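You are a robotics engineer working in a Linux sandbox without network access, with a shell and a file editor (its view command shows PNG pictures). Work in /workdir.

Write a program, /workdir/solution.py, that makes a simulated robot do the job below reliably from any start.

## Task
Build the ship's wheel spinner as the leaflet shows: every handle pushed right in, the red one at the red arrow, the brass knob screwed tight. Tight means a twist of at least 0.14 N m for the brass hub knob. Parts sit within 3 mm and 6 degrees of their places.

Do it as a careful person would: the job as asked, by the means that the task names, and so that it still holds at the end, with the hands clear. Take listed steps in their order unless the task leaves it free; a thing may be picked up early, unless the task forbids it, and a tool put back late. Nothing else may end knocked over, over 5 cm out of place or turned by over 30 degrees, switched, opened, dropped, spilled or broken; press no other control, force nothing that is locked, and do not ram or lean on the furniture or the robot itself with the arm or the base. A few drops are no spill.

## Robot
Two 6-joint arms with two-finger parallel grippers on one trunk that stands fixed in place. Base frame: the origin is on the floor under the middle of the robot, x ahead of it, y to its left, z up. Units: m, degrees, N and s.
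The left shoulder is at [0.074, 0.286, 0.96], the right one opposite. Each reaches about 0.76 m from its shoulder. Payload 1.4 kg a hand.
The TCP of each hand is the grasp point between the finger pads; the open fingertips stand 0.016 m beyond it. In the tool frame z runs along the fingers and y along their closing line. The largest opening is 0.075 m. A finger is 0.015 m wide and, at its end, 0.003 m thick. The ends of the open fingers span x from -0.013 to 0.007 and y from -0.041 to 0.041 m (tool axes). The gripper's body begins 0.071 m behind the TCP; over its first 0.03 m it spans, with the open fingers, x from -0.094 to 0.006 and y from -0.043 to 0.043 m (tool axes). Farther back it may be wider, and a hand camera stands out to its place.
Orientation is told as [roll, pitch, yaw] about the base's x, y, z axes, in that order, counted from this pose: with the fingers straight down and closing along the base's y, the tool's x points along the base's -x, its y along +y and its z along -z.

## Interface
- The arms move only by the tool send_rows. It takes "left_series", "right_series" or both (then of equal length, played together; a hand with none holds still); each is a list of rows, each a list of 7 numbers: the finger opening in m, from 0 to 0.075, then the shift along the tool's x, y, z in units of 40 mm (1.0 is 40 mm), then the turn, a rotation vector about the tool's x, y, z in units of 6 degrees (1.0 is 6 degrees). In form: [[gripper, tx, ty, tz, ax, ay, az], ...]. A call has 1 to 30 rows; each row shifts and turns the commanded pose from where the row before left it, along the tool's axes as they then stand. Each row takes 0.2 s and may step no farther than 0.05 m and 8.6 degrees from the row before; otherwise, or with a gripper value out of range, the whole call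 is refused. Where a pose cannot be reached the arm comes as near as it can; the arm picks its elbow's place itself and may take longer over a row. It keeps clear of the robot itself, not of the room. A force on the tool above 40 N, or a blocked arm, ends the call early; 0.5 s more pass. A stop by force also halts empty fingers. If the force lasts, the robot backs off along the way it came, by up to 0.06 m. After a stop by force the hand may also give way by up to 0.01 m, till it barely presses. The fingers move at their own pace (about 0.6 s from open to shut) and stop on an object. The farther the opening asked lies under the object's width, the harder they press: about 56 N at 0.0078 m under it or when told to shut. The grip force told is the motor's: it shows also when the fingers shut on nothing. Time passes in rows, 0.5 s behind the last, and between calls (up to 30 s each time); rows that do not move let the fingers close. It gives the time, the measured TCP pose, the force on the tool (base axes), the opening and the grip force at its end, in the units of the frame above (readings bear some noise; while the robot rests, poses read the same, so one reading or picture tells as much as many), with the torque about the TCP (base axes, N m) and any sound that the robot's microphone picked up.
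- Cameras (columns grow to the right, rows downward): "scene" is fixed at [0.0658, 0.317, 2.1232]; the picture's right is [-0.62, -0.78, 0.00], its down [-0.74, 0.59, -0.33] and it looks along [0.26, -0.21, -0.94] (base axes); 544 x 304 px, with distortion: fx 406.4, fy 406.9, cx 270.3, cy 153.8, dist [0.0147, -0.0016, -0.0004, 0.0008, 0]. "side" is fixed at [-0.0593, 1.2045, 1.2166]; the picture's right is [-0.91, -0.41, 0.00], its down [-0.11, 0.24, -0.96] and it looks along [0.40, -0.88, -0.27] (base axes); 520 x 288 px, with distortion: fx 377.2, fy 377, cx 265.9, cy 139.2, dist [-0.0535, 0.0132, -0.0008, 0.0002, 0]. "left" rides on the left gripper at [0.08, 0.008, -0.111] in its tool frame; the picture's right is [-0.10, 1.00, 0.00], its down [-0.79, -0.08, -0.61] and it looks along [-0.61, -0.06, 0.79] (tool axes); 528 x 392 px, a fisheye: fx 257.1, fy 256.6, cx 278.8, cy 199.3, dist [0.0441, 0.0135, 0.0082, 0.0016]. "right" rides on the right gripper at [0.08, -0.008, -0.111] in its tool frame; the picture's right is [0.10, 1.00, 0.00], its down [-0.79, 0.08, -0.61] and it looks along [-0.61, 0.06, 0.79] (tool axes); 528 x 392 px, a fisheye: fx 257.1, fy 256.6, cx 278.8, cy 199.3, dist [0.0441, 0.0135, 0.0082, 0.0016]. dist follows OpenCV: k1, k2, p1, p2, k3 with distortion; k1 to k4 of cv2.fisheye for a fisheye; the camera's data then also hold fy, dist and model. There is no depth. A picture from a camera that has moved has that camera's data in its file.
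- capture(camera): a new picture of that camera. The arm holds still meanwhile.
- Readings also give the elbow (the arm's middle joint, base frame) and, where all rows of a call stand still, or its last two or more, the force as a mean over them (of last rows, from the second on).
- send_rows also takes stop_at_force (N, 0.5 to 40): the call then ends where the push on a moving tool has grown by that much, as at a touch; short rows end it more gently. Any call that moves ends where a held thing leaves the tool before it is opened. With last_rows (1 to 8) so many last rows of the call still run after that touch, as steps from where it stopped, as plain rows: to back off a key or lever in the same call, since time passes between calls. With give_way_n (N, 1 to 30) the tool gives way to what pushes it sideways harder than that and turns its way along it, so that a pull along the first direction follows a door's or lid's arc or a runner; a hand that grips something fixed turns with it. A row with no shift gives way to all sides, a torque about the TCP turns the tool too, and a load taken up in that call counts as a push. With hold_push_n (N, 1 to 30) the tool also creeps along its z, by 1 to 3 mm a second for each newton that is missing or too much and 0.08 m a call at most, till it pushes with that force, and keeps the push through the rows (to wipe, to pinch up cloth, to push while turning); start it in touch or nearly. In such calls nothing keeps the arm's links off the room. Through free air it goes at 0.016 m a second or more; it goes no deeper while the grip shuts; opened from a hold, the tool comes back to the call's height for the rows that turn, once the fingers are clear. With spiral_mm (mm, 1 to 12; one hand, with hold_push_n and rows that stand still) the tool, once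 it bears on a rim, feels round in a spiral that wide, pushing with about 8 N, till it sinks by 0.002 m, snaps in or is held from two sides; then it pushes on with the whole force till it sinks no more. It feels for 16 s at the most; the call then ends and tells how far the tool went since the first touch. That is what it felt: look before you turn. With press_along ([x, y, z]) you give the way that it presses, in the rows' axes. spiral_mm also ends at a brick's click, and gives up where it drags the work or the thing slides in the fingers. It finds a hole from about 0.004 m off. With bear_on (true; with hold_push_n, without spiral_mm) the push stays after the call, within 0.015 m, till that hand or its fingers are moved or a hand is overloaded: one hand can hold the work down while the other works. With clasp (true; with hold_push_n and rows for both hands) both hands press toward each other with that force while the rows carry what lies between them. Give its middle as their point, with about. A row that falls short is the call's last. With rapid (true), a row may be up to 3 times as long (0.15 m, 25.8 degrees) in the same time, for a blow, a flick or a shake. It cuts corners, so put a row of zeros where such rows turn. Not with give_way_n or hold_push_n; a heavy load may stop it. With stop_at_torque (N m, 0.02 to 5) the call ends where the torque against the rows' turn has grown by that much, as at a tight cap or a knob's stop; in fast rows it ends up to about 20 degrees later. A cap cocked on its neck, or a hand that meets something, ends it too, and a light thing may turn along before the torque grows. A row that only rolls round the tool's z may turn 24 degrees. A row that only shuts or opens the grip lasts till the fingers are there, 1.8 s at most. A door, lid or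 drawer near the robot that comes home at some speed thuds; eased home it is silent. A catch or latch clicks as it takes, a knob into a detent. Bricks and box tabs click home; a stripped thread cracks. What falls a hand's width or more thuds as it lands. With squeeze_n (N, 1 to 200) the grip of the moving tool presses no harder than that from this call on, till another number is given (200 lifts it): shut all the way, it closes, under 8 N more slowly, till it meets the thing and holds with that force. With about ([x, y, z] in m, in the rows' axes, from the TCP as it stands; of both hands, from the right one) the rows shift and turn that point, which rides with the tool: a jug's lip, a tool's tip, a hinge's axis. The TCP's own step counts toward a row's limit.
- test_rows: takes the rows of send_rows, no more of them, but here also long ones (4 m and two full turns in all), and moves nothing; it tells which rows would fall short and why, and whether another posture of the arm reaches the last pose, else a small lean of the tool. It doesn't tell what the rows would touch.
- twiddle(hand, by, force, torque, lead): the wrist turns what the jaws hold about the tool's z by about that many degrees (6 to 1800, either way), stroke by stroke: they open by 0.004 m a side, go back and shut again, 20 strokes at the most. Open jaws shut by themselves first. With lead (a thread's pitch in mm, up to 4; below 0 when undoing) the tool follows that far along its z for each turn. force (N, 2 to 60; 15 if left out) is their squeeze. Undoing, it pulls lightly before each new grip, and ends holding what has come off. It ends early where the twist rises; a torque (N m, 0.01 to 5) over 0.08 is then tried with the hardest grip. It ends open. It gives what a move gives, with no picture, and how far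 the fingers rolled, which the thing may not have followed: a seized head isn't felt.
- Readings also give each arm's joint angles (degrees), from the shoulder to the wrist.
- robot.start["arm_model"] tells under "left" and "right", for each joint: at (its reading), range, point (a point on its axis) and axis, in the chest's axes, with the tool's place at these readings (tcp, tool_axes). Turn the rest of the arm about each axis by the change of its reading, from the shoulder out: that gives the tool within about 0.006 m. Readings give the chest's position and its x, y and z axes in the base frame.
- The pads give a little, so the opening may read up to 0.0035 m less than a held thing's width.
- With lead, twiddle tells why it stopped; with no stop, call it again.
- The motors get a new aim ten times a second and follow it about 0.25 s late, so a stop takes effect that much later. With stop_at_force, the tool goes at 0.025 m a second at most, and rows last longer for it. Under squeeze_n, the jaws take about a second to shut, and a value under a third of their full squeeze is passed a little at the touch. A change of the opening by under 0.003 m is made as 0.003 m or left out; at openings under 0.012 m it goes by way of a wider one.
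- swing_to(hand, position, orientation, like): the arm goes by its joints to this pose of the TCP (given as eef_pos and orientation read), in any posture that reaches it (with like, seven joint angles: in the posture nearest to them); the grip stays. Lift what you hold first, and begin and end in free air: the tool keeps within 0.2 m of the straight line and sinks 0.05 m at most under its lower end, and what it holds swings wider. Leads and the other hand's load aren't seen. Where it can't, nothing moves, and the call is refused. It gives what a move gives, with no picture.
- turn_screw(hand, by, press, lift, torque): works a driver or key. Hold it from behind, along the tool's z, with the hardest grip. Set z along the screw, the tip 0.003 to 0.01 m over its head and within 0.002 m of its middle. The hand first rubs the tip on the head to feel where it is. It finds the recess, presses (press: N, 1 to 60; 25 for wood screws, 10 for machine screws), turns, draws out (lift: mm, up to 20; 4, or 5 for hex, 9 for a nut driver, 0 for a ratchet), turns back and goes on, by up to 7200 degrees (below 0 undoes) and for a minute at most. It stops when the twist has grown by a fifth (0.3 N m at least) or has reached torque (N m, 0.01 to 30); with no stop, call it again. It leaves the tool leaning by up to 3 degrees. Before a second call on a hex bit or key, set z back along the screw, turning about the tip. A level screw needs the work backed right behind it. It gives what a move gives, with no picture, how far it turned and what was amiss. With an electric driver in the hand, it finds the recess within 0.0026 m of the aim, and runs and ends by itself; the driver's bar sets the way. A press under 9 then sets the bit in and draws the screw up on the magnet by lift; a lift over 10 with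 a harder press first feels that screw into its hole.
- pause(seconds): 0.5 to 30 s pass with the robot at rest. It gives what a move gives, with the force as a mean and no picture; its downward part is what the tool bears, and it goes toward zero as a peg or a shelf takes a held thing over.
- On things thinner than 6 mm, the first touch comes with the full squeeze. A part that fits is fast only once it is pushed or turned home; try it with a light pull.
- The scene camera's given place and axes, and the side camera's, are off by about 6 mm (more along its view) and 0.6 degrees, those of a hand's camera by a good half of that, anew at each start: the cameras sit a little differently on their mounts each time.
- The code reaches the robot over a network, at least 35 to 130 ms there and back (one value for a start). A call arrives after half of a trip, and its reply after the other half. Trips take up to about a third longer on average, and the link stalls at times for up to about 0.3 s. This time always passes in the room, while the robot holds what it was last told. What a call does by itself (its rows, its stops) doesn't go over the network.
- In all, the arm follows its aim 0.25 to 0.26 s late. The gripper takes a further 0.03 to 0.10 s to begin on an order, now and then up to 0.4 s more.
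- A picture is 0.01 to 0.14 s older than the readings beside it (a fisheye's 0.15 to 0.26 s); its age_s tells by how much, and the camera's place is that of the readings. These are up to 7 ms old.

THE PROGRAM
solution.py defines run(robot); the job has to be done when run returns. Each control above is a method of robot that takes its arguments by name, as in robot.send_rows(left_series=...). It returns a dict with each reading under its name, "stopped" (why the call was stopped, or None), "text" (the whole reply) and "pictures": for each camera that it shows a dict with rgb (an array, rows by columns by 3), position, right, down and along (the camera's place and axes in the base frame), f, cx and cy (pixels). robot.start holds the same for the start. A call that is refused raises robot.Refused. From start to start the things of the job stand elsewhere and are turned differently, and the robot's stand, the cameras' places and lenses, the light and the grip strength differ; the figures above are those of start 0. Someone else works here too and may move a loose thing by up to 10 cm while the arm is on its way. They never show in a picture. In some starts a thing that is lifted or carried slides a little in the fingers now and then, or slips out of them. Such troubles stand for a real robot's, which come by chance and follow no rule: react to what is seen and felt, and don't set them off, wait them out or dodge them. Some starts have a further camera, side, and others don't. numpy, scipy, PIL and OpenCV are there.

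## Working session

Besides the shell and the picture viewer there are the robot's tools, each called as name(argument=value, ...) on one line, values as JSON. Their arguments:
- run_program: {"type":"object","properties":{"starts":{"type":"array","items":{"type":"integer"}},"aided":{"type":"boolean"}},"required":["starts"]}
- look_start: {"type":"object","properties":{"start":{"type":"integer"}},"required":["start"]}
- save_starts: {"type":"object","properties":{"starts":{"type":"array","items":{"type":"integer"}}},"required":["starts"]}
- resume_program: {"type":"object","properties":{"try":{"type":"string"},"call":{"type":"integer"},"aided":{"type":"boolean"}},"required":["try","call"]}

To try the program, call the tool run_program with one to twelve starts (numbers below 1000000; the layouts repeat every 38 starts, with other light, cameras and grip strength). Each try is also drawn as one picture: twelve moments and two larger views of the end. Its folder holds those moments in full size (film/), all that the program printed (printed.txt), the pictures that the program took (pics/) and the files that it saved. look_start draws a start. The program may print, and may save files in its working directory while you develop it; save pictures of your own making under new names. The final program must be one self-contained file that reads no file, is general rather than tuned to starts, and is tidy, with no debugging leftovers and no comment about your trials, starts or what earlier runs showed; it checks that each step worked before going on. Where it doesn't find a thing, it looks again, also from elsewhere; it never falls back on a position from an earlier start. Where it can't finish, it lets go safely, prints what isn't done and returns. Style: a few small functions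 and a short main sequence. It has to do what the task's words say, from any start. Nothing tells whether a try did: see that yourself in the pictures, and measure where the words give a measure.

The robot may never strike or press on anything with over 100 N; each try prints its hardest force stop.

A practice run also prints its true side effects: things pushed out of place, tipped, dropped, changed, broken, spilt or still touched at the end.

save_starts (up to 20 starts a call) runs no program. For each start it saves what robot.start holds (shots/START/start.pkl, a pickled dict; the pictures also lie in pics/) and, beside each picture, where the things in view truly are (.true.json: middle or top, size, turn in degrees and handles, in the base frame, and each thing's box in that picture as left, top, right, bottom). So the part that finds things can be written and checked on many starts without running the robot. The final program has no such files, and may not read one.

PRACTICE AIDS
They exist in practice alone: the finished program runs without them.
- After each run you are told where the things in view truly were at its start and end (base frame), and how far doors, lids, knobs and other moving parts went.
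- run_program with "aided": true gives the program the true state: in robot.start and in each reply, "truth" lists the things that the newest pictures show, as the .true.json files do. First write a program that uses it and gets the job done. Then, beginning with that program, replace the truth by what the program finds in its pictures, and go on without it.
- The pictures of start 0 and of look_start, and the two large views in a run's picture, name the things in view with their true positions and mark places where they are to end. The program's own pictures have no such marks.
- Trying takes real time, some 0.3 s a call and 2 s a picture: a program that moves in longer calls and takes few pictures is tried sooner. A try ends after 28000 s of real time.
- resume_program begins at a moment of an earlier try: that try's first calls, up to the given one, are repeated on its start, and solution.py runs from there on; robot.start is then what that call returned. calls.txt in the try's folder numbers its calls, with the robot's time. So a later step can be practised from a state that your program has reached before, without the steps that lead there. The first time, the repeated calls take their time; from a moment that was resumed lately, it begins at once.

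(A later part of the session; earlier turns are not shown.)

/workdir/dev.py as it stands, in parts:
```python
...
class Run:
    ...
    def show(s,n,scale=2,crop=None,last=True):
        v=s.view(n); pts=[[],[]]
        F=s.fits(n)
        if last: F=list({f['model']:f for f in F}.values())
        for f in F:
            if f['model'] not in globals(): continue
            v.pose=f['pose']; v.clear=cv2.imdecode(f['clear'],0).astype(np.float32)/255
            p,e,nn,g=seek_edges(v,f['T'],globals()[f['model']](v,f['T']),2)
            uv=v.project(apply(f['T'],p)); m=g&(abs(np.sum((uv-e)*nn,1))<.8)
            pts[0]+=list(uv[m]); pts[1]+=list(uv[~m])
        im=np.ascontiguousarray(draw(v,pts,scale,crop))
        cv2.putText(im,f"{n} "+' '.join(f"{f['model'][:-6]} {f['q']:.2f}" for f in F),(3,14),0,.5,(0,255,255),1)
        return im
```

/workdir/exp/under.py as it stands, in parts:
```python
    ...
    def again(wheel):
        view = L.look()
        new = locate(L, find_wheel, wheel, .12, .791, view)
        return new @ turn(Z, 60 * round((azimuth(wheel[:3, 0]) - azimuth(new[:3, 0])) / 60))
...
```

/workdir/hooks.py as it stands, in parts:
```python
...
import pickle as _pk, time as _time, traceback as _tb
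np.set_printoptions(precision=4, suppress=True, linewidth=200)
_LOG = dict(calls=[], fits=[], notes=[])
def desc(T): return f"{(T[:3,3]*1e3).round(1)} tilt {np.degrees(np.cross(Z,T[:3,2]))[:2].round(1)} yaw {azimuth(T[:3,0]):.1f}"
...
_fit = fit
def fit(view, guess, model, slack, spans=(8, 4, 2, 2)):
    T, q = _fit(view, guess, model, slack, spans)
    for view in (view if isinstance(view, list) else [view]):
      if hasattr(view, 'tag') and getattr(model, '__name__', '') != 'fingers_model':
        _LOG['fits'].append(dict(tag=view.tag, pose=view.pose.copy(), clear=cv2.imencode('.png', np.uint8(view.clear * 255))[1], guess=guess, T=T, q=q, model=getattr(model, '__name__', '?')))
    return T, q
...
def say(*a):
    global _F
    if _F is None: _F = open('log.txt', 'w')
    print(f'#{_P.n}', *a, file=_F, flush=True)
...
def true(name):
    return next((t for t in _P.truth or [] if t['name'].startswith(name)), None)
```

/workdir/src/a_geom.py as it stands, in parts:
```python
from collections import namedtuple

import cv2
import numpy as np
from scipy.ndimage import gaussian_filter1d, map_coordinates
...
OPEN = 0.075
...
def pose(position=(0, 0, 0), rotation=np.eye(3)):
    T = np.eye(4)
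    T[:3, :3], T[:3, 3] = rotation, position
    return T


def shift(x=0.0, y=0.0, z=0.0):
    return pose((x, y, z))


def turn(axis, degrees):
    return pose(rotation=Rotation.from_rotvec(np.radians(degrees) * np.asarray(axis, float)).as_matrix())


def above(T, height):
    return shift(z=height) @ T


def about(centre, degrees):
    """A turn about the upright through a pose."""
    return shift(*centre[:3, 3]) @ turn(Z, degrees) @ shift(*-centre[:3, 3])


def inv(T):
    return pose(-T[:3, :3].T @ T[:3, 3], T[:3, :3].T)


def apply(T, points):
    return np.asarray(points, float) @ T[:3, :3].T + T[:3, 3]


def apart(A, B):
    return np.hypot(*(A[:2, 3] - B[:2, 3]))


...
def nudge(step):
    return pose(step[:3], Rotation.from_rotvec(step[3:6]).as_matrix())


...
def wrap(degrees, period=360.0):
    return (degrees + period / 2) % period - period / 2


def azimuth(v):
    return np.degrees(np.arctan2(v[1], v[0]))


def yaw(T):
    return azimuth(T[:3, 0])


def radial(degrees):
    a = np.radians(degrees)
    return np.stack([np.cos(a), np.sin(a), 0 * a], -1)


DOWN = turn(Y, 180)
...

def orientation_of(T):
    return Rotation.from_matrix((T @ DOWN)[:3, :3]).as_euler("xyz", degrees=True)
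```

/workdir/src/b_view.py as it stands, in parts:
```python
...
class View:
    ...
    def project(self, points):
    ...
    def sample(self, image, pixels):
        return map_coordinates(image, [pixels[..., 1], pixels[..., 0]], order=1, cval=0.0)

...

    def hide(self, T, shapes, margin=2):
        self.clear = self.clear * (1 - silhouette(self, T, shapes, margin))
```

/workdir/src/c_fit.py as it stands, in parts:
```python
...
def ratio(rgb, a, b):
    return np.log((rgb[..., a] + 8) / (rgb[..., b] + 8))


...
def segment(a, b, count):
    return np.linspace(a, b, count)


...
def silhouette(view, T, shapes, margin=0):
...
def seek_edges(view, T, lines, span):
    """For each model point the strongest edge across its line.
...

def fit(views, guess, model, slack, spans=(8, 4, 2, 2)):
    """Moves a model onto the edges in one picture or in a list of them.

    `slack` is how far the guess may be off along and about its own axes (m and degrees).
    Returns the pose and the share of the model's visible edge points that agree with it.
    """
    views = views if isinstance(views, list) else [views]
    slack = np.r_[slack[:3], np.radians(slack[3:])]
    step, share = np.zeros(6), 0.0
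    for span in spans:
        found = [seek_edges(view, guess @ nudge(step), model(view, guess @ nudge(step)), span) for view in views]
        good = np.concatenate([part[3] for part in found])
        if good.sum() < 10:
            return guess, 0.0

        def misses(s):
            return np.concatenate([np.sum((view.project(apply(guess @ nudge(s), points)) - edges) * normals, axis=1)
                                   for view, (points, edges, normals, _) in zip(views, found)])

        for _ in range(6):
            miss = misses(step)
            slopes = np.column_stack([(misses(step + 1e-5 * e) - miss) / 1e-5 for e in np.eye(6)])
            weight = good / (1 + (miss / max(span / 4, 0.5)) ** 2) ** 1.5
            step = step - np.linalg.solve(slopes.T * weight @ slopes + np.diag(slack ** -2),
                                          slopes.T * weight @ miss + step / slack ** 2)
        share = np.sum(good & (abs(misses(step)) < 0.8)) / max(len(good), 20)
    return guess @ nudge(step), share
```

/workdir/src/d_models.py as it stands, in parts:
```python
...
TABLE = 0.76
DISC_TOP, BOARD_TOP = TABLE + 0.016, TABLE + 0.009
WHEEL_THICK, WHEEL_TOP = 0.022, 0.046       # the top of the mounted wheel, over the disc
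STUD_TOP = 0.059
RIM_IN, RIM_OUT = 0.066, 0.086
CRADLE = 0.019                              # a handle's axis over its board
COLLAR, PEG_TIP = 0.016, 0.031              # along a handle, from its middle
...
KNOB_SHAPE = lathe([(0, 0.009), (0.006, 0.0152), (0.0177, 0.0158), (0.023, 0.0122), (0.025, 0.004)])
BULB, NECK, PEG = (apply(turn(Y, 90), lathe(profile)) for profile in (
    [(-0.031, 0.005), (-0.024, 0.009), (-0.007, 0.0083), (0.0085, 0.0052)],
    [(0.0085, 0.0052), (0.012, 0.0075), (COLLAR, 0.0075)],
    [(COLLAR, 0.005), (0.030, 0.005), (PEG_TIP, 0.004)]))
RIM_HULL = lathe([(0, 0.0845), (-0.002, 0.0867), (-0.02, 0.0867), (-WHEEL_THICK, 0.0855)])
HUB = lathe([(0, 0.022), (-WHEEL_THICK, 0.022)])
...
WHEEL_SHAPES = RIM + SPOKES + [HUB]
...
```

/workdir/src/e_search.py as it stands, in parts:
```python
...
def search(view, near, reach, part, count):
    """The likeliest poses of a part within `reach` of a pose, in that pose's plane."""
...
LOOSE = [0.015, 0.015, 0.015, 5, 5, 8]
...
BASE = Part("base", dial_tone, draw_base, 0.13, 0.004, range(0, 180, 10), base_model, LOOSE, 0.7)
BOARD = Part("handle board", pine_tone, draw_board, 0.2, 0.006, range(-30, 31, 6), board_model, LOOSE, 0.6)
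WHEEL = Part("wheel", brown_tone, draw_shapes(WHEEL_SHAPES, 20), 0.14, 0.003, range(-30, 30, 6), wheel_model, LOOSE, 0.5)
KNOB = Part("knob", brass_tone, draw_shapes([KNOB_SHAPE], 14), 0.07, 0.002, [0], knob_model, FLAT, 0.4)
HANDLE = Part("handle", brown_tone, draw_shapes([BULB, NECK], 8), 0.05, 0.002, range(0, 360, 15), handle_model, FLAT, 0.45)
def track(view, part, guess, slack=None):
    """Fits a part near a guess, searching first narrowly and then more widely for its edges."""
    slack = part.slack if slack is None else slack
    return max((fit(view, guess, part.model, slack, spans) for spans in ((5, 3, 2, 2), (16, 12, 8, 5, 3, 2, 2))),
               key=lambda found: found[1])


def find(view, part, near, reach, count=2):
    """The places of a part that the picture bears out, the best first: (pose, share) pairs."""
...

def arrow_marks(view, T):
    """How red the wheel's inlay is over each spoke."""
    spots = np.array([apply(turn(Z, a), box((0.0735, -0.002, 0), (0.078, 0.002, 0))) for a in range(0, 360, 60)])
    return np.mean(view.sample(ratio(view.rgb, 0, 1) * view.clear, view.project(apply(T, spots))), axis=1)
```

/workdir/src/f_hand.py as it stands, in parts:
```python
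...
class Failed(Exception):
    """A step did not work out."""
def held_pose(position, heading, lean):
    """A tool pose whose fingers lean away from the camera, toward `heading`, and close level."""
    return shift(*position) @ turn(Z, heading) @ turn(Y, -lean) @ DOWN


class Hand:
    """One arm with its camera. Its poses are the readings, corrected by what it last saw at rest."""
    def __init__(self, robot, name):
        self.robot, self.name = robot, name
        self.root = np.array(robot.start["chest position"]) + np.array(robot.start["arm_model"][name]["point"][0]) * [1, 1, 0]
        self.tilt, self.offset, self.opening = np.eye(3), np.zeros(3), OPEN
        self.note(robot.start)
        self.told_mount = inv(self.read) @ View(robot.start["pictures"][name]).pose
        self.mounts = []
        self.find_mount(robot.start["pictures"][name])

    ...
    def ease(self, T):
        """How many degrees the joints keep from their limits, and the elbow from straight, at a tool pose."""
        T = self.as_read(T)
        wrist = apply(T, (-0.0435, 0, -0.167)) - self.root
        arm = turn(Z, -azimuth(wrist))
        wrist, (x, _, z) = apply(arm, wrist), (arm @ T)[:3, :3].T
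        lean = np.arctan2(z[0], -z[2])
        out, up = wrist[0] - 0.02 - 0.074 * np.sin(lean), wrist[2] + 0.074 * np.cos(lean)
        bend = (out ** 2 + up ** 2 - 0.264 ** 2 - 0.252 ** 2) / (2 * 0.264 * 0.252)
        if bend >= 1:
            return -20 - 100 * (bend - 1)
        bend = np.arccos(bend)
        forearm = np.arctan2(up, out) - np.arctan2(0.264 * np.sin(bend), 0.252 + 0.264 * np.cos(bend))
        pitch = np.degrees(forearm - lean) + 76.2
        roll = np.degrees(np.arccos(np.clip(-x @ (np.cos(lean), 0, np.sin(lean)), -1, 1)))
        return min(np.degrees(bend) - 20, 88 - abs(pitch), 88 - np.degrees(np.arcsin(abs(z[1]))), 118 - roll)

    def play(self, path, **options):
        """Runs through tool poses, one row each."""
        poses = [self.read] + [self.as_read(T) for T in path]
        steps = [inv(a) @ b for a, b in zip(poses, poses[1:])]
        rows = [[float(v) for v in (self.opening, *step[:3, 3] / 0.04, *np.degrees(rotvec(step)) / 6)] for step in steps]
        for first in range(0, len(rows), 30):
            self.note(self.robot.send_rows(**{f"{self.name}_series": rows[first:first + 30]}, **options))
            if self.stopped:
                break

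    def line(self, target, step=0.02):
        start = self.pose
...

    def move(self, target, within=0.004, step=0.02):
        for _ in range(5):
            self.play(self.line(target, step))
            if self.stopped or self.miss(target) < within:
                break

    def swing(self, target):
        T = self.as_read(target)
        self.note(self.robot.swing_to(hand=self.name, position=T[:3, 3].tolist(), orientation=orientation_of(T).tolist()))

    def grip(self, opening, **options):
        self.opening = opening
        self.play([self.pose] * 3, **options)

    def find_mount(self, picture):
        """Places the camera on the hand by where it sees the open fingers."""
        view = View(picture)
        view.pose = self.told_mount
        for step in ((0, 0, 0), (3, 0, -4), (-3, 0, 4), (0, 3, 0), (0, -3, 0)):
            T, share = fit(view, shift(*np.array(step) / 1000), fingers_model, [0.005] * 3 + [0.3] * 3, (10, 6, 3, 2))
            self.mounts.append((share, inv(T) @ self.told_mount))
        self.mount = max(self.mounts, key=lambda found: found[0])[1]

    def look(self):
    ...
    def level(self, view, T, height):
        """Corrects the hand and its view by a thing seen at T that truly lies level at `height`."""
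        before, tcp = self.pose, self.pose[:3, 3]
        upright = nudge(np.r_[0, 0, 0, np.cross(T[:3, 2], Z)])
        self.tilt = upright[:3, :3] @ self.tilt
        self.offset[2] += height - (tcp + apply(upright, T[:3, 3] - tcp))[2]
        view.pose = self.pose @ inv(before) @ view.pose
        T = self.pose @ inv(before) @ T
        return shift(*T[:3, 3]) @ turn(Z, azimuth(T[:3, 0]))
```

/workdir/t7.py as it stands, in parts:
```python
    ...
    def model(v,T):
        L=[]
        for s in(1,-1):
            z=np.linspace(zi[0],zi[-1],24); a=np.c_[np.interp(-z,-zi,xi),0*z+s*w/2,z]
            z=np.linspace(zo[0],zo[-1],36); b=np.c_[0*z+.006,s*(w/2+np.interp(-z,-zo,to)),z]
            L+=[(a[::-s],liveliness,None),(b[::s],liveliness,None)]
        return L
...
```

```bash
cd /workdir; python3 - <<'E'
p='/workdir/src/b_view.py'; s=open(p).read()
s=s[:s.index('    def hide(')]+'''    def without(self, T, shapes, margin=2):
        """This view with some shapes masked out."""
        view = copy(self)
        view.clear = self.clear * (1 - silhouette(self, T, shapes, margin))
        return view
'''
open(p,'w').write(s)
p='/workdir/src/a_geom.py'; s=open(p).read()
s=s.replace('from collections import namedtuple\n','from collections import namedtuple\nfrom copy import copy\nfrom itertools import product\n')
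s=s.replace('''def radial(degrees):''','''def tilt(T):
    return np.degrees(np.arccos(np.clip(T[2, 2], -1, 1)))


def upright(T, height):
    """A pose stood level at a height."""
    return shift(*T[:2, 3], height) @ turn(Z, yaw(T))


def radial(degrees):''')
open(p,'w').write(s)
p='/workdir/src/c_fit.py'; s=open(p).read()
s=s.replace('''def fit(views, guess, model, slack, spans=(8, 4, 2, 2)):
    """Moves a model onto the edges in one picture or in a list of them.
''','''def fit(view, guess, model, slack, spans):
    """Moves a model onto the edges in a picture.
''')
a=s.index('    views = views if'); 
s=s[:a]+'''    slack = np.r_[slack[:3], np.radians(slack[3:])]
    step, share = np.zeros(6), 0.0
    for span in spans:
        lines = model(view, guess @ nudge(step))
        points, edges, normals, good = seek_edges(view, guess @ nudge(step), lines, span)
        if good.sum() < 10:
            return guess, 0.0

        def misses(s):
            return np.sum((view.project(apply(guess @ nudge(s), points)) - edges) * normals, axis=1)

        for _ in range(6):
            miss = misses(step)
            slopes = np.column_stack([(misses(step + 1e-5 * e) - miss) / 1e-5 for e in np.eye(6)])
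            weight = good / (1 + (miss / max(span / 4, 0.5)) ** 2) ** 1.5
            step = step - np.linalg.solve(slopes.T * weight @ slopes + np.diag(slack ** -2),
                                          slopes.T * weight @ miss + step / slack ** 2)
        share = np.sum(good & (abs(misses(step)) < 0.8)) / max(len(good), 0.25 * sum(len(line[0]) for line in lines), 20)
    return guess @ nudge(step), share
'''
open(p,'w').write(s)
p='/workdir/src/d_models.py'; s=open(p).read()
s=s.replace('''RIM_HULL =''','''HANDLE_SHAPES = [BULB, NECK, PEG]
RIM_HULL =''')
open(p,'w').write(s)
p='/workdir/src/e_search.py'; s=open(p).read()
s=s.replace('''def arrow_marks(view, T):''','''def sight(view, part, near, reach=0.13):
    """The pose of a part that was last seen at `near`, or None."""
    T, share = track(view, part, near)
    if share < part.enough + 0.15:
        T, share = max([(T, share)] + find(view, part, near, reach), key=lambda found: found[1])
    say('   ', part.name, round(share, 2), desc(T))
    return T if share >= part.enough else None


def arrow_marks(view, T):''')
s+='''

def is_red(view, T):
    back = apply(T, segment((-0.024, 0, 0), (-0.012, 0, 0), 7))
    return np.median(view.sample(ratio(view.rgb, 0, 1), view.project(back))) > 0.85
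'''
open(p,'w').write(s)
p='/workdir/src/f_hand.py'; s=open(p).read()
s=s.replace('''        self.tilt, self.offset, self.opening = np.eye(3), np.zeros(3), OPEN
''','''        self.tilt, self.offset, self.opening = np.eye(3), np.zeros(3), OPEN
        self.held = self.taken_at = None        # a held thing in the tool's axes, and the reading where it was taken
''')
s=s.replace('return -20 - 100 * (bend - 1)','return -28 - 100 * (bend - 1)').replace('np.degrees(bend) - 20','np.degrees(bend) - 28')
s=s.replace('''            if self.stopped:
                break

    def line''','''            if self.held is not None and self.width < 0.008:
                self.held = None
                raise Failed(f"something slipped out of the {self.name} hand")
            if self.stopped:
                break

    def line''')
a=s.index('    def move('); b=s.index('    def grip(')
s=s[:a]+'''    def move(self, target, within=0.004, step=0.02):
        for _ in range(4):
            self.play(self.line(target, step))
            if self.miss(target) < within:
                return
            if self.stopped:
                raise Failed(f"the {self.name} hand was stopped on its way")
        if self.miss(target) > 0.015:
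            raise Failed(f"the {self.name} hand does not reach its aim")

    def travel(self, target, height, within=0.004):
        """Goes to a pose, crossing at a height if it is not near."""
        if apart(self.pose, target) > 0.03:
            if self.pose[2, 3] < height - 0.01:
                self.move(above(self.pose, height - self.pose[2, 3]), 0.012)
            if target[2, 3] < height - 0.01:
                self.move(above(target, height - target[2, 3]), 0.012)
        self.move(target, within)

    def push(self, direction, force, rows):
        self.play([self.pose] * rows, hold_push_n=force, press_along=(self.pose[:3, :3].T @ direction).tolist())

'''+s[b:]
s=s.replace('''    def grip(self, opening, **options):
        self.opening = opening
        self.play([self.pose] * 3, **options)
''','''    def grip(self, opening):
        if opening > 0:
            self.held = None
        self.opening = opening
        self.play([self.pose] * 3)
''')
s=s.replace('''def orientation_of(T):
    return Rotation.from_matrix((T @ DOWN)[:3, :3]).as_euler("xyz", degrees=True)
''','')
s=s.replace('upright = nudge','righting = nudge').replace('upright[:3, :3] @ self.tilt','righting[:3, :3] @ self.tilt').replace('apply(upright,','apply(righting,')
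s=s.replace('''        T = self.pose @ inv(before) @ T
        return shift(*T[:3, 3]) @ turn(Z, azimuth(T[:3, 0]))''','''        return upright(self.pose @ inv(before) @ T, height)''')
open(p,'w').write(s)
p='/workdir/src/a_geom.py'; s=open(p).read()
s=s.replace('''

def orientation_of(T):
    return Rotation.from_matrix((T @ DOWN)[:3, :3]).as_euler("xyz", degrees=True)
''','')
open(p,'w').write(s)
E
cat > src/g_job.py <<'E'


# ---------------------------------------------------------------- looking and taking

CLEAR = 0.885           # fingertips pass over everything at this height
LEANS = (10, 15, 20, 25, 30, 35, 40)


class Job:
    """The hands, and where the things were last seen. Till then: the middle of the area to search."""

    def __init__(self, robot):
        self.left, self.right = Hand(robot, "left"), Hand(robot, "right")
        self.board = shift(0.46, -0.2, BOARD_TOP)
        self.base = shift(0.46, 0.1, DISC_TOP)
        self.wheel = shift(0.43, 0.42, BOARD_TOP + WHEEL_THICK)
        self.knob = self.front = self.home = None
        self.handles = 0        # how many are in the wheel


def easiest(options, poses, cost):
    """The cheapest option among those whose (hand, pose) pairs all lie well within reach."""
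    return max(options, key=lambda option: min(12, *(hand.ease(T) for hand, T in poses(option))) - cost(option))


def gaze(hand, place):
    """Holds the camera over a place, so that the fingers do not hide it."""
    def over(lean):
        return held_pose(place[:3, 3], hand.bearing(place), lean) @ shift(-0.026, 0, -0.15)
    hand.travel(over(easiest((0, *LEANS), lambda lean: [(hand, over(lean))], lambda lean: 0.1 * lean)), CLEAR, 0.015)


def views(hand, place, from_here=True):
    """Pictures of a place: from where the hand is, from over it and from around it."""
    if from_here:
        yield hand.look()
    for aside in ((0, 0), (-0.05, 0.08), (-0.05, -0.08), (0.05, 0)):
        gaze(hand, shift(*aside) @ place)
        yield hand.look()


def look_for(hand, part, near, reach, from_here=True):
    for view in views(hand, near, from_here):
        T = sight(view, part, near, reach)
        if T is not None:
            return view, T
    raise Failed(f"the {part.name} is not to be seen")


def survey(job):
    job.board = job.front = job.right.level(*look_for(job.right, BOARD, job.board, 0.2, False), BOARD_TOP)
    job.base = job.left.level(*look_for(job.left, BASE, job.base, 0.22, False), DISC_TOP)


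def approach(hand, thing, grip_on, see, heights):
    """Comes down over a thing, looking again at each height and following if it has moved."""
    for height in heights:
        for _ in range(4):
            hand.travel(above(grip_on(thing), height), CLEAR, 0.003)
            thing = see(thing)
            if hand.miss(above(grip_on(thing), height)) < 0.015 + 0.25 * height:
                break
        else:
            raise Failed("the hand does not get over the thing")
    return thing


def take(hand, grip, width):
    """Goes down to a grip and shuts the fingers, which must then have the right width between them."""
    hand.move(grip, 0.0015, 0.008)
    opening = hand.opening
    hand.grip(0)
    say('take', hand.width, round(hand.miss(grip), 4))
    if abs(hand.width - width) > 0.0022:
        let_go(hand, opening)
        raise Failed(f"the {hand.name} hand missed its grip")
    hand.taken_at = hand.read


def let_go(hand, opening):
    hand.grip(opening)
    hand.move(above(hand.pose, 0.045), 0.01, 0.012)


def put_back(hand):
    """Sets a held thing down where it was taken."""
    if hand.held is not None:
        hand.travel(hand.pose @ inv(hand.read) @ hand.taken_at, CLEAR)
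    if hand.opening == 0:
        let_go(hand, min(hand.width + 0.02, OPEN))


def park(hand):
    side = np.sign(hand.root[1])
    hand.travel(held_pose((0.32, 0.3 * side, 0.95), 0, 10), CLEAR, 0.02)


# ---------------------------------------------------------------- the wheel

RIM_WIDTH, RIM_OPENING = 0.0215, 0.045


def rim_grip(wheel, angle, side, lean):
    """A grip on the rim at an angle between two spokes; the fingers lean along the rim to one side."""
    heading = angle + 90 * side
    return wheel @ held_pose(0.0755 * radial(angle) - 0.001 * Z - 0.007 * radial(heading), heading, lean)


def seat_of(job):
    return shift(*job.base[:2, 3], DISC_TOP + WHEEL_TOP)


def see_spinner(job, hand, view, slack=LOOSE):
    """Finds the base and the wheel on it, and levels the hand by the base."""
    on_base = inv(job.base) @ job.wheel
    base = sight(view.without(job.wheel, WHEEL_SHAPES, 4), BASE, job.base)
    if base is None:
        wheel = sight(view, WHEEL, job.wheel)
        if wheel is not None:
            near = wheel @ shift(z=-on_base[2, 3]) @ turn(Z, yaw(job.base) - yaw(wheel))
            base = sight(view.without(wheel, WHEEL_SHAPES), BASE, near, 0.02)
    if base is None:
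        return False
    near = turn(Z, yaw(job.base) - yaw(base)) @ on_base if abs(wrap(yaw(job.base) - yaw(base))) > 20 else on_base
    job.base = hand.level(view, base, DISC_TOP)
    if slack is LOOSE:
        wheel = sight(view, WHEEL, job.base @ near, 0.02)
    else:
        wheel, share = fit(view, job.base @ near, wheel_model, slack, (4, 3, 2, 2))
        say('    wheel', round(share, 2))
    job.wheel = job.base @ near if wheel is None else wheel
    say('  spinner', desc(inv(job.base) @ job.wheel), truly('numb'), truly('ship'))
    return wheel is not None


def find_spinner(job, hand, from_here=True):
    for view in views(hand, job.wheel, from_here):
        if see_spinner(job, hand, view):
            return view
    raise Failed("the wheel is not to be seen on its base")


def pick_wheel(job):
    """Takes the wheel by its rim; returns the yaw at which it is best set down."""
    hand = job.left

    def see(near, from_here=True, reach=0.13):
        view, T = look_for(hand, WHEEL, near, reach, from_here)
        job.wheel = hand.level(view, T, near[2, 3]) if tilt(T) < 8 else T
        return job.wheel

    def plan(wheel):
        def poses(option):
            angle, side, lean, goal = option
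            return [(hand, above(rim_grip(T, angle, side, lean), h))
                    for T in (wheel, seat_of(job) @ turn(Z, goal)) for h in (0, 0.08)]

        def cost(option):
            return 0.1 * option[2] + 0.05 * sum(abs(wrap(azimuth(-T[:3, 0]) - hand.bearing(T))) for _, T in poses(option)[::2])

        ways = [(angle, side, lean, hand.bearing(job.base) + aside - angle - 90 * side)
                for angle, side, lean, aside in product(range(30, 360, 60), (1, -1), LEANS[:5], (-40, -20, 0, 20, 40))]
        return easiest(ways, poses, cost)

    hand.opening = RIM_OPENING
    wheel = see(job.wheel, False, 0.25)
    for _ in range(3):
        *grip, goal = plan(wheel)
        say('grip', grip, round(goal))
        planned, wheel = wheel, approach(hand, wheel, lambda T: rim_grip(T, *grip), see, [0.08])
        if apart(planned, wheel) < 0.035 and abs(wrap(yaw(planned) - yaw(wheel))) < 10:
            break
    wheel = approach(hand, wheel, lambda T: rim_grip(T, *grip), see, [0.03])
    take(hand, rim_grip(wheel, *grip), RIM_WIDTH)
    hand.held = inv(hand.pose) @ wheel
    hand.move(above(hand.pose, 0.035), 0.01, 0.008)
    return goal


def see_held_wheel(job):
    """Finds the wheel in the hand and the base under it; returns the wheel's place over its seat."""
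    hand = job.left
    view = hand.look()
    wheel = sight(view, WHEEL, hand.pose @ hand.held, 0.03)
    if wheel is None:
        raise Failed("the wheel is not to be seen in the hand")
    hand.held = inv(hand.pose) @ wheel
    base = sight(view.without(wheel, WHEEL_SHAPES), BASE, job.base)
    if base is None:
        raise Failed("the base is not to be seen under the wheel")
    job.base = hand.level(view, base, DISC_TOP)
    job.wheel = hand.pose @ hand.held
    say('  over seat', desc(inv(seat_of(job)) @ job.wheel), truly('numb'), truly('ship'))
    return inv(seat_of(job)) @ job.wheel


def lower_wheel(job, goal):
    """Centres the held wheel over the axle and lowers it; where the hub catches, it is lifted and centred again."""
    hand = job.left

    def aim(height):
        return above(seat_of(job), height) @ turn(Z, goal) @ inv(hand.held)

    def centre(height, within):
        for _ in range(8):
            hand.travel(aim(height), CLEAR, within)
            over = see_held_wheel(job)
            if np.hypot(*over[:2, 3]) < within and tilt(over) < 1.5:
                return

    centre(0.06, 0.004)
    centre(0.042, 0.002)
    for _ in range(6):
        centre(0.028, 0.0009)
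        hand.play(hand.line(aim(0.012), 0.003))
        over = see_held_wheel(job)
        if over[2, 3] < 0.0175:
            hand.play(hand.line(aim(0), 0.003))
            return
    raise Failed("the wheel does not go onto the axle")


def is_seated(job):
    over = inv(seat_of(job)) @ job.wheel
    return np.linalg.norm(over[:3, 3]) < 0.003 and tilt(over) < 4


def mount_wheel(job):
    if not is_seated(job):
        lower_wheel(job, pick_wheel(job))
        let_go(job.left, RIM_OPENING)
        job.wheel = upright(job.wheel, DISC_TOP + WHEEL_TOP)
    find_spinner(job, job.left)
    if not is_seated(job):
        raise Failed("the wheel does not sit on its axle")
E
cat > src/h_knob.py <<'E'


# ---------------------------------------------------------------- the knob

KNOB_WIDTH, KNOB_OPENING = 0.0305, 0.048
ON_THREAD, SCREWED_DOWN = 0.0545, 0.0468        # the knob's foot over the disc
UPRIGHT = [0.003, 0.003, 0.0001, 0.1, 0.1, 0.1]
ON_AXIS = [0.0002, 0.0002, 0.003, 0.1, 0.1, 0.1]


def knob_grip(knob, heading, lean):
    return held_pose(knob[:3, 3] + 0.0125 * Z, heading, lean) @ shift(z=-0.01)


def on_axle(job, height):
    return shift(*job.base[:2, 3], DISC_TOP + height)


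def ground(job, T):
    """The height of what lies under a place."""
    if np.all(abs(apply(inv(job.board), T[:3, 3])[:2]) < (0.12, 0.135)):
        return BOARD_TOP
    return DISC_TOP if apart(T, job.base) < 0.112 else TABLE


def steady(job, hand, view):
    """Levels a hand by the handle board or else by the base."""
    board = sight(view, BOARD, job.board)
    if board is not None:
        job.board = hand.level(view, board, BOARD_TOP)
    return board is not None or see_spinner(job, hand, view)


def along_sight(view, T, height):
    """Slides a pose along the camera's line of sight to a height."""
    ray = T[:3, 3] - view.pose[:3, 3]
    return shift(*ray * (height - T[2, 3]) / ray[2]) @ T


def find_knob(job, hand, from_here=True):
    for view in views(hand, job.knob, from_here):
        if steady(job, hand, view):
            T = sight(view, KNOB, job.knob, 0.15)
            if T is not None:
                job.knob = track(view, KNOB, along_sight(view, T, ground(job, T)))[0]
                say('  knob', desc(job.knob), truly('brass'))
                return job.knob
    raise Failed("the knob is not to be seen")


def pick_knob(job, hand, lean):
    hand.opening = KNOB_OPENING

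    def grip_on(knob):
        return knob_grip(knob, hand.bearing(knob), lean)

    knob = approach(hand, job.knob, grip_on, lambda _: find_knob(job, hand), (0.07, 0.03))
    take(hand, grip_on(knob), KNOB_WIDTH)
    hand.held = inv(hand.pose) @ track(hand.look(), KNOB, knob, UPRIGHT)[0]
    say('  held', desc(hand.held))


def free_spot(job):
    """A clear place on the table between the handle board and the base, for both hands."""
    def room(spot):
        x, y, _ = abs(apply(inv(job.board), spot[:3, 3]))
        return min(apart(spot, job.base) - 0.112, np.hypot(max(x - 0.12, 0), max(y - 0.135, 0)), 0.05)

    spots = [upright(job.front @ shift(x, y), TABLE) for x, y in product(np.arange(-0.115, 0, 0.01), np.arange(0, 0.4, 0.01))]
    return max(spots, key=lambda spot: room(spot) - 0.05 * max(apart(spot, shift(*hand.root)) for hand in (job.left, job.right)))


def pass_knob(job):
    """The right hand sets the knob down where the left hand reaches it."""
    hand, spot = job.right, free_spot(job)
    lean = easiest(LEANS, lambda lean: [(hand, above(knob_grip(T, hand.bearing(T), lean), h))
                                        for T in (job.knob, spot) for h in (0, 0.07)], lambda lean: 0.1 * lean)
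    say('pass', lean, desc(spot))
    pick_knob(job, hand, lean)
    spot = free_spot(job)

    def aim(height):
        T = knob_grip(spot, hand.bearing(spot), lean)
        return shift(*(above(spot, height) - T @ hand.held)[:3, 3]) @ T

    job.knob = spot
    hand.travel(aim(0.015), TABLE + 0.075)
    steady(job, hand, hand.look())
    hand.move(aim(0.004), 0.003, 0.005)
    hand.push(-Z, 3, 3)
    let_go(hand, KNOB_OPENING)
    park(hand)


def see_held_knob(job):
    """Finds the base and the knob in the hand; returns the knob's place over the disc's middle."""
    hand = job.left
    view = hand.look()
    if not see_spinner(job, hand, view.without(hand.pose @ hand.held, [KNOB_SHAPE])):
        raise Failed("the base is not to be seen under the knob")
    view.pose = hand.pose @ hand.mount
    knob, share = track(view, KNOB, hand.pose @ hand.held, UPRIGHT)
    if share < 0.25:
        raise Failed("the knob is not to be seen in the hand")
    hand.held = inv(hand.pose) @ knob
    say('  over stud', round(share, 2), desc(inv(on_axle(job, 0)) @ knob), truly('brass'))
    return (knob - on_axle(job, 0))[:3, 3]


def start_knob(job, heading, lean):
    """Sets the held knob on the stud, aiming a little differently each time that it does not drop over it."""
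    hand = job.left

    def centre(height, within, aside=np.zeros(3)):
        for _ in range(6):
            T = knob_grip(on_axle(job, height), heading, lean)
            hand.travel(shift(*aside + (on_axle(job, height) - T @ hand.held)[:3, 3]) @ T, CLEAR + 0.015, within)
            if np.hypot(*(see_held_knob(job) - aside)[:2]) < within:
                return

    centre(STUD_TOP + 0.025, 0.005)
    for aside in (0, 1.5, -1.5, 3, -3, 0, 4.5, -4.5):
        centre(STUD_TOP + 0.004, 0.0009, radial(heading) * aside / 1000)
        hand.push(-Z, 4, 5)
        if see_held_knob(job)[2] < (STUD_TOP + ON_THREAD) / 2:
            return
    raise Failed("the knob does not go onto the stud")


def knob_height(job, near):
    view = job.left.look()
    if not see_spinner(job, job.left, view):
        raise Failed("the base is not to be seen under the knob")
    knob, share = track(view, KNOB, on_axle(job, near), ON_AXIS)
    say('  knob height', round(share, 2), round(knob[2, 3] - DISC_TOP, 4), truly('brass'))
    if share < 0.25:
        raise Failed("the knob is not on its stud")
    job.knob = knob
    return knob[2, 3] - DISC_TOP


def twist(job, degrees, torque):
    """Turns the gripped knob clockwise; tells whether the torque stopped it."""
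    hand = job.left
    hand.play([about(job.base, -a) @ hand.pose for a in np.linspace(0, degrees, 21)[1:]], stop_at_torque=torque)
    say('twist', degrees, hand.stopped and hand.stopped[:50], hand.torque)
    return bool(hand.stopped) and "torque" in hand.stopped


def screw_knob(job, heading, lean, swing):
    """Runs the knob down stroke by stroke. It is tight once it stalls the wrist or takes the base along."""
    hand, height, down = job.left, ON_THREAD, False
    for _ in range(80):
        facing = yaw(job.base)
        stalled = twist(job, 14, 0.3) if down else twist(job, 2 * swing, 0.2)
        hand.grip(KNOB_OPENING - 0.005)
        hand.move(knob_grip(on_axle(job, height), heading, lean), 0.004)
        height = knob_height(job, height)
        resists = (stalled or wrap(facing - yaw(job.base)) > 4) and height < SCREWED_DOWN + 0.0015
        if resists and down:
            let_go(hand, KNOB_OPENING)
            return
        down = resists or down and stalled
        if hand.miss(knob_grip(on_axle(job, height), heading, lean)) > 0.003:
            hand.move(knob_grip(on_axle(job, height), heading, lean), 0.003)
        hand.grip(0)
    raise Failed("the knob does not get tight")


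def fit_knob(job):
    hand = job.left
    bearing = hand.bearing(job.base)
    lean, swing = easiest(
        product(LEANS, (30, 40, 50)),
        lambda way: [(hand, knob_grip(on_axle(job, h), bearing + a, way[0])) for h in (0.045, 0.09) for a in (-way[1], way[1])],
        lambda way: 0.2 * way[0] - 0.1 * way[1])
    say('lean, swing', lean, swing)
    if job.knob is None:
        job.knob = job.board @ shift(0.06, 0)
    park(hand)
    find_knob(job, job.right, False)
    pass_knob(job)
    pick_knob(job, hand, lean)
    start_knob(job, bearing + swing, lean)
    hand.held = None
    screw_knob(job, bearing + swing, lean, swing)
E
cat > src/i_handles.py <<'E'


# ---------------------------------------------------------------- the handles

HANDLE_WIDTH, HANDLE_OPENING = 0.0165, 0.038
HOME = PEG_TIP - COLLAR         # how deep a peg goes
HELD_STILL = [0.0005, 0.0005, 0.0003, 0.5, 0.5, 0.7]


def handle_grip(handle, lean):
    return held_pose(apply(handle, (-0.0045, 0, 0)), yaw(handle), lean) @ shift(z=-0.009)


def in_hole(wheel, depth):
    """The pose of a handle whose peg is so deep in the hole on the wheel's x axis."""
    return wheel @ shift(RIM_OUT + PEG_TIP - depth, 0, -WHEEL_THICK / 2) @ turn(Z, 180)


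def find_arrow(job):
    """Takes the hole at the red arrow as the one to work on."""
    job.left.opening = OPEN
    for view in views(job.left, job.wheel, False):
        if see_spinner(job, job.left, view):
            marks = arrow_marks(view, job.wheel)
            say('marks', marks)
            if marks.max() > max(0.7, np.sort(marks)[-2] + 0.3):
                job.wheel = job.wheel @ turn(Z, 60 * np.argmax(marks))
                job.home = job.base
                return
    raise Failed("the red arrow is not to be seen")


def present_hole(job):
    """The left hand turns the hole toward the right arm, and then keeps hold of the rim."""
    hand = job.left
    for _ in range(8):
        hold = job.right.bearing(job.base) + 30
        left_to_go = (yaw(job.wheel) - hold - 150 + 12) % 360 - 12
        angle = min(range(30, 360, 60), key=lambda a: abs(wrap(yaw(job.wheel) + a - hold - min(left_to_go, 48))))
        stroke = wrap(yaw(job.wheel) + angle - hold)
        lean = easiest(LEANS, lambda lean: [(hand, above(rim_grip(seat_of(job), hold + a, -1, lean), h))
                                            for a in (0, stroke) for h in (0, 0.045)], lambda lean: 0.1 * lean)
        say('present', round(left_to_go), round(stroke), lean)

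        def see(_):
            find_spinner(job, hand)
            return upright(job.wheel, DISC_TOP + WHEEL_TOP)

        hand.opening = RIM_OPENING
        wheel = approach(hand, job.wheel, lambda T: rim_grip(T, angle, -1, lean), see, [0.045])
        take(hand, rim_grip(wheel, angle, -1, lean), RIM_WIDTH)
        stroke = wrap(yaw(wheel) + angle - hold)
        hand.play([about(wheel, -a) @ hand.pose for a in np.linspace(0, stroke, int(abs(stroke) / 6) + 2)[1:]])
        job.wheel = about(wheel, -stroke) @ job.wheel
        if not see_spinner(job, hand, hand.look()):
            raise Failed("the wheel is not to be seen in the hand")
        if abs(wrap(yaw(job.wheel) - hold - 150)) < 12:
            return
        let_go(hand, RIM_OPENING)
    raise Failed("the wheel does not turn")


def find_handle(job, red, near=None):
    """A loose handle of a colour: the one nearest to a place, or else to the wheel."""
    hand = job.right
    for view in views(hand, job.board if near is None else near, near is not None):
        if steady(job, hand, view):
            if near is not None:
                T, share = track(view, HANDLE, near)
                say('    handle', round(share, 2), desc(T))
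                if share > 0.55 and is_red(view, T) == red:
                    return T
            found = [T for T, _ in find(view, HANDLE, above(job.board, CRADLE), 0.2, 10) if is_red(view, T) == red]
            say('    handles', len(found))
            if found:
                return min(found, key=lambda T: apart(T, job.base if near is None else near))
    raise Failed("no handle is to be seen")


def pick_handle(job):
    hand, red = job.right, job.handles == 0
    hand.opening = HANDLE_OPENING
    handle = find_handle(job, red)
    lean = easiest(LEANS[2:], lambda lean: [(hand, above(handle_grip(T, lean), h))
                                            for T in (handle, in_hole(job.wheel, HOME + 0.01)) for h in (0, 0.05)],
                   lambda lean: 0.1 * lean)
    say('handle lean', lean)
    handle = approach(hand, handle, lambda T: handle_grip(T, lean), lambda T: find_handle(job, red, T), (0.06, 0.025))
    take(hand, handle_grip(handle, lean), HANDLE_WIDTH)
    hand.held = inv(hand.pose) @ track(hand.look(), HANDLE, handle)[0]
    say('  held', desc(hand.held))
    hand.move(above(hand.pose, 0.025), 0.01, 0.008)


def see_held_handle(job, loose):
    """Finds the hole and the handle in the hand; returns the peg's tip in the axes of the hole."""
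    hand = job.right
    view = hand.look()
    handle, share = track(view, HANDLE, hand.pose @ hand.held, loose * np.array([0.001, 0.0005, 0.001, 0.1, 4, 1]))
    say('    in hand', round(share, 2), desc(inv(hand.held) @ inv(hand.pose) @ handle))
    if share > 0.4:
        hand.held = inv(hand.pose) @ handle
    if not see_spinner(job, hand, view.without(handle, HANDLE_SHAPES, 1), HELD_STILL):
        raise Failed("the base is not to be seen under the handle")
    tip = apply(inv(in_hole(job.wheel, 0)) @ hand.pose @ hand.held, (PEG_TIP, 0, 0)) - PEG_TIP * X
    say('  tip', (tip * 1e3).round(1), truly_in())
    return tip


def insert_handle(job):
    """Aims the peg and pushes it in, aiming a little differently each time that it meets the rim."""
    hand = job.right

    def centre(depth, within, loose, rise=0.0):
        for _ in range(6):
            hand.move(above(in_hole(job.wheel, depth), rise) @ inv(hand.held), within, 0.01)
            if np.hypot(*see_held_handle(job, loose)[1:] - (0, rise)) < within:
                return

    hand.travel(above(in_hole(job.wheel, -0.04), 0.015) @ inv(hand.held), TABLE + 0.075)
    see_held_handle(job, 1)
    for rise in (0, 0, 1.2, -1.2, 2.4, -2.4):
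        centre(-0.035, 0.004, 1)
        centre(-0.012, 0.002, 0.1, rise / 1000)
        centre(-0.003, 0.0008, 0.1, rise / 1000)
        hand.push(in_hole(job.wheel, 0)[:3, 0], 8, 12)
        if see_held_handle(job, 0.1)[0] > 0.005:
            job.handles += 1
            return
    raise Failed("a handle does not go into its hole")


def handle_depth(job, view, wheel):
    handle, share = max((track(view, HANDLE, in_hole(wheel, depth), [0.004, 0.0003, 0.0002, 0.1, 0.5, 1])
                         for depth in (HOME, HOME / 2)), key=lambda found: found[1])
    depth = (inv(in_hole(wheel, 0)) @ handle)[0, 3]
    say('  depth', round(share, 2), round(depth * 1e3, 1), truly_in())
    return depth if share > 0.35 else None


def push_home(job):
    """Lets go of the handle and looks how deep it sits; pushes harder while it stands proud."""
    hand = job.right
    grip = inv(in_hole(job.wheel, 0)) @ hand.pose
    lean = tilt(hand.pose @ DOWN)
    for force in (11, 14, 18, None):
        let_go(hand, 0.05)
        view = hand.look()
        depth = handle_depth(job, view, job.wheel) if see_spinner(job, hand, view, HELD_STILL) else None
        if depth is not None and depth > HOME - 0.0015:
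            return
        if depth is None or force is None:
            raise Failed("a handle is not right in")
        take(hand, handle_grip(in_hole(job.wheel, depth), lean), HANDLE_WIDTH)
        hand.push(in_hole(job.wheel, 0)[:3, 0], force, 8)


def fit_handle(job):
    present_hole(job)
    pick_handle(job)
    insert_handle(job)
    push_home(job)
    gaze(job.right, job.board)
    let_go(job.left, RIM_OPENING)
    job.wheel = job.wheel @ turn(Z, 60)


# ---------------------------------------------------------------- the job

def attempt(job, step):
    for tries_left in range(3, -1, -1):
        try:
            say('==', step.__name__)
            return step(job)
        except Failed as why:
            say('FAILED', step.__name__, why)
            for hand in (job.right, job.left):
                put_back(hand)
                park(hand)
            if not tries_left:
                raise


def run(robot):
    job = Job(robot)
    try:
        for step in (survey, mount_wheel, fit_knob, find_arrow, *[fit_handle] * 6):
            attempt(job, step)
    except Failed as why:
        print("Not done:", why)
    for hand in (job.right, job.left):
        park(hand)
E
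cat >> hooks.py <<'E'
def truly(name):
    t = true(name)
    return t and f"<{name[:4]} {t['centre'][0]*1e3:.0f} {t['centre'][1]*1e3:.0f} {t['centre'][2]*1e3:.0f} y{t['yaw']:.0f} t{t['tilt']}>"
def truly_in():
    w = true('ship'); H = [t for t in _P.truth or [] if 'wheel handle' in t['name']]
    if not w or not H: return ''
    d = [np.array(t['centre']) - w['centre'] for t in H]
    return '<depths ' + ' '.join(f'{117 - np.hypot(*v[:2]) * 1e3:.1f}/{v[2]*1e3:.0f}' for v in d if np.hypot(*v[:2]) < .17) + '>'
E
python3 - <<'E'
p='/workdir/hooks.py'; s=open(p).read()
s=s.replace('''def fit(view, guess, model, slack, spans=(8, 4, 2, 2)):
    T, q = _fit(view, guess, model, slack, spans)
    for view in (view if isinstance(view, list) else [view]):
      if hasattr''','''def fit(view, guess, model, slack, spans):
    T, q = _fit(view, guess, model, slack, spans)
    if hasattr''')
open(p,'w').write(s)
p='/workdir/dev.py'; s=open(p).read()
s=s.replace("if last: F=list({f['model']:f for f in F}.values())","if last: F=list({f['model']:f for f in sorted(F,key=lambda f:f['q'])}.values())")
s=s.replace("np.set_printoptions","say=truly=truly_in=lambda *a:None\nnp.set_printoptions",1)
open(p,'w').write(s)
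E
./build.sh
```

```text
1331 solution.py
```

run_program(starts=[0], aided=true)

```text
start 0: the program ran to its end; ended at 169 s after 137 calls; force stops 0; side effects: none; picture: runs/022_start0/film.png
truly, at the start (base frame, m): numbered spinner base middle [0.515, 0.097, 0.797], turned -84.0 degrees; ship wheel middle [0.475, 0.397, 0.78], turned -86.0 degrees; wheel handle middle [0.432, -0.152, 0.788], turned 172.0 degrees; wheel handle middle [0.432, -0.277, 0.788], turned 172.0 degrees; wheel handle middle [0.49, -0.152, 0.788], turned 172.0 degrees; red wheel handle middle [0.49, -0.277, 0.788], turned 172.0 degrees; wheel handle middle [0.548, -0.152, 0.788], turned 172.0 degrees; wheel handle middle [0.548, -0.277, 0.788], turned 172.0 degrees; brass hub knob middle [0.625, -0.181, 0.781], turned -116.0 degrees; handle board middle [0.512, -0.215, 0.773], turned -90.0 degrees
truly, at the end (base frame, m): numbered spinner base middle [0.515, 0.097, 0.797], turned -84.0 degrees; ship wheel middle [0.515, 0.097, 0.811], turned -129.0 degrees; wheel handle middle [0.433, -0.152, 0.788], turned -180.0 degrees; wheel handle middle [0.433, -0.277, 0.788], turned -180.0 degrees; wheel handle middle [0.491, -0.152, 0.788], turned -180.0 degrees; red wheel handle middle [0.491, -0.277, 0.788], turned -180.0 degrees; wheel handle middle [0.549, -0.152, 0.788], turned -180.0 degrees; wheel handle middle [0.549, -0.277, 0.788], turned -180.0 degrees; brass hub knob middle [0.627, -0.175, 0.781], turned -123.0 degrees; handle board middle [0.512, -0.215, 0.773], turned -90.0 degrees; wheel board middle [0.499, 0.446, 0.771], turned -89.0 degrees; side plate middle [0.48, -0.64, 0.77], turned -90.0 degrees; striped menu card middle [0.727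, -0.354, 0.799], turned -121.0 degrees
Not done: the knob is not to be seen
calls 137 cpu 20 robot time 169.4
```

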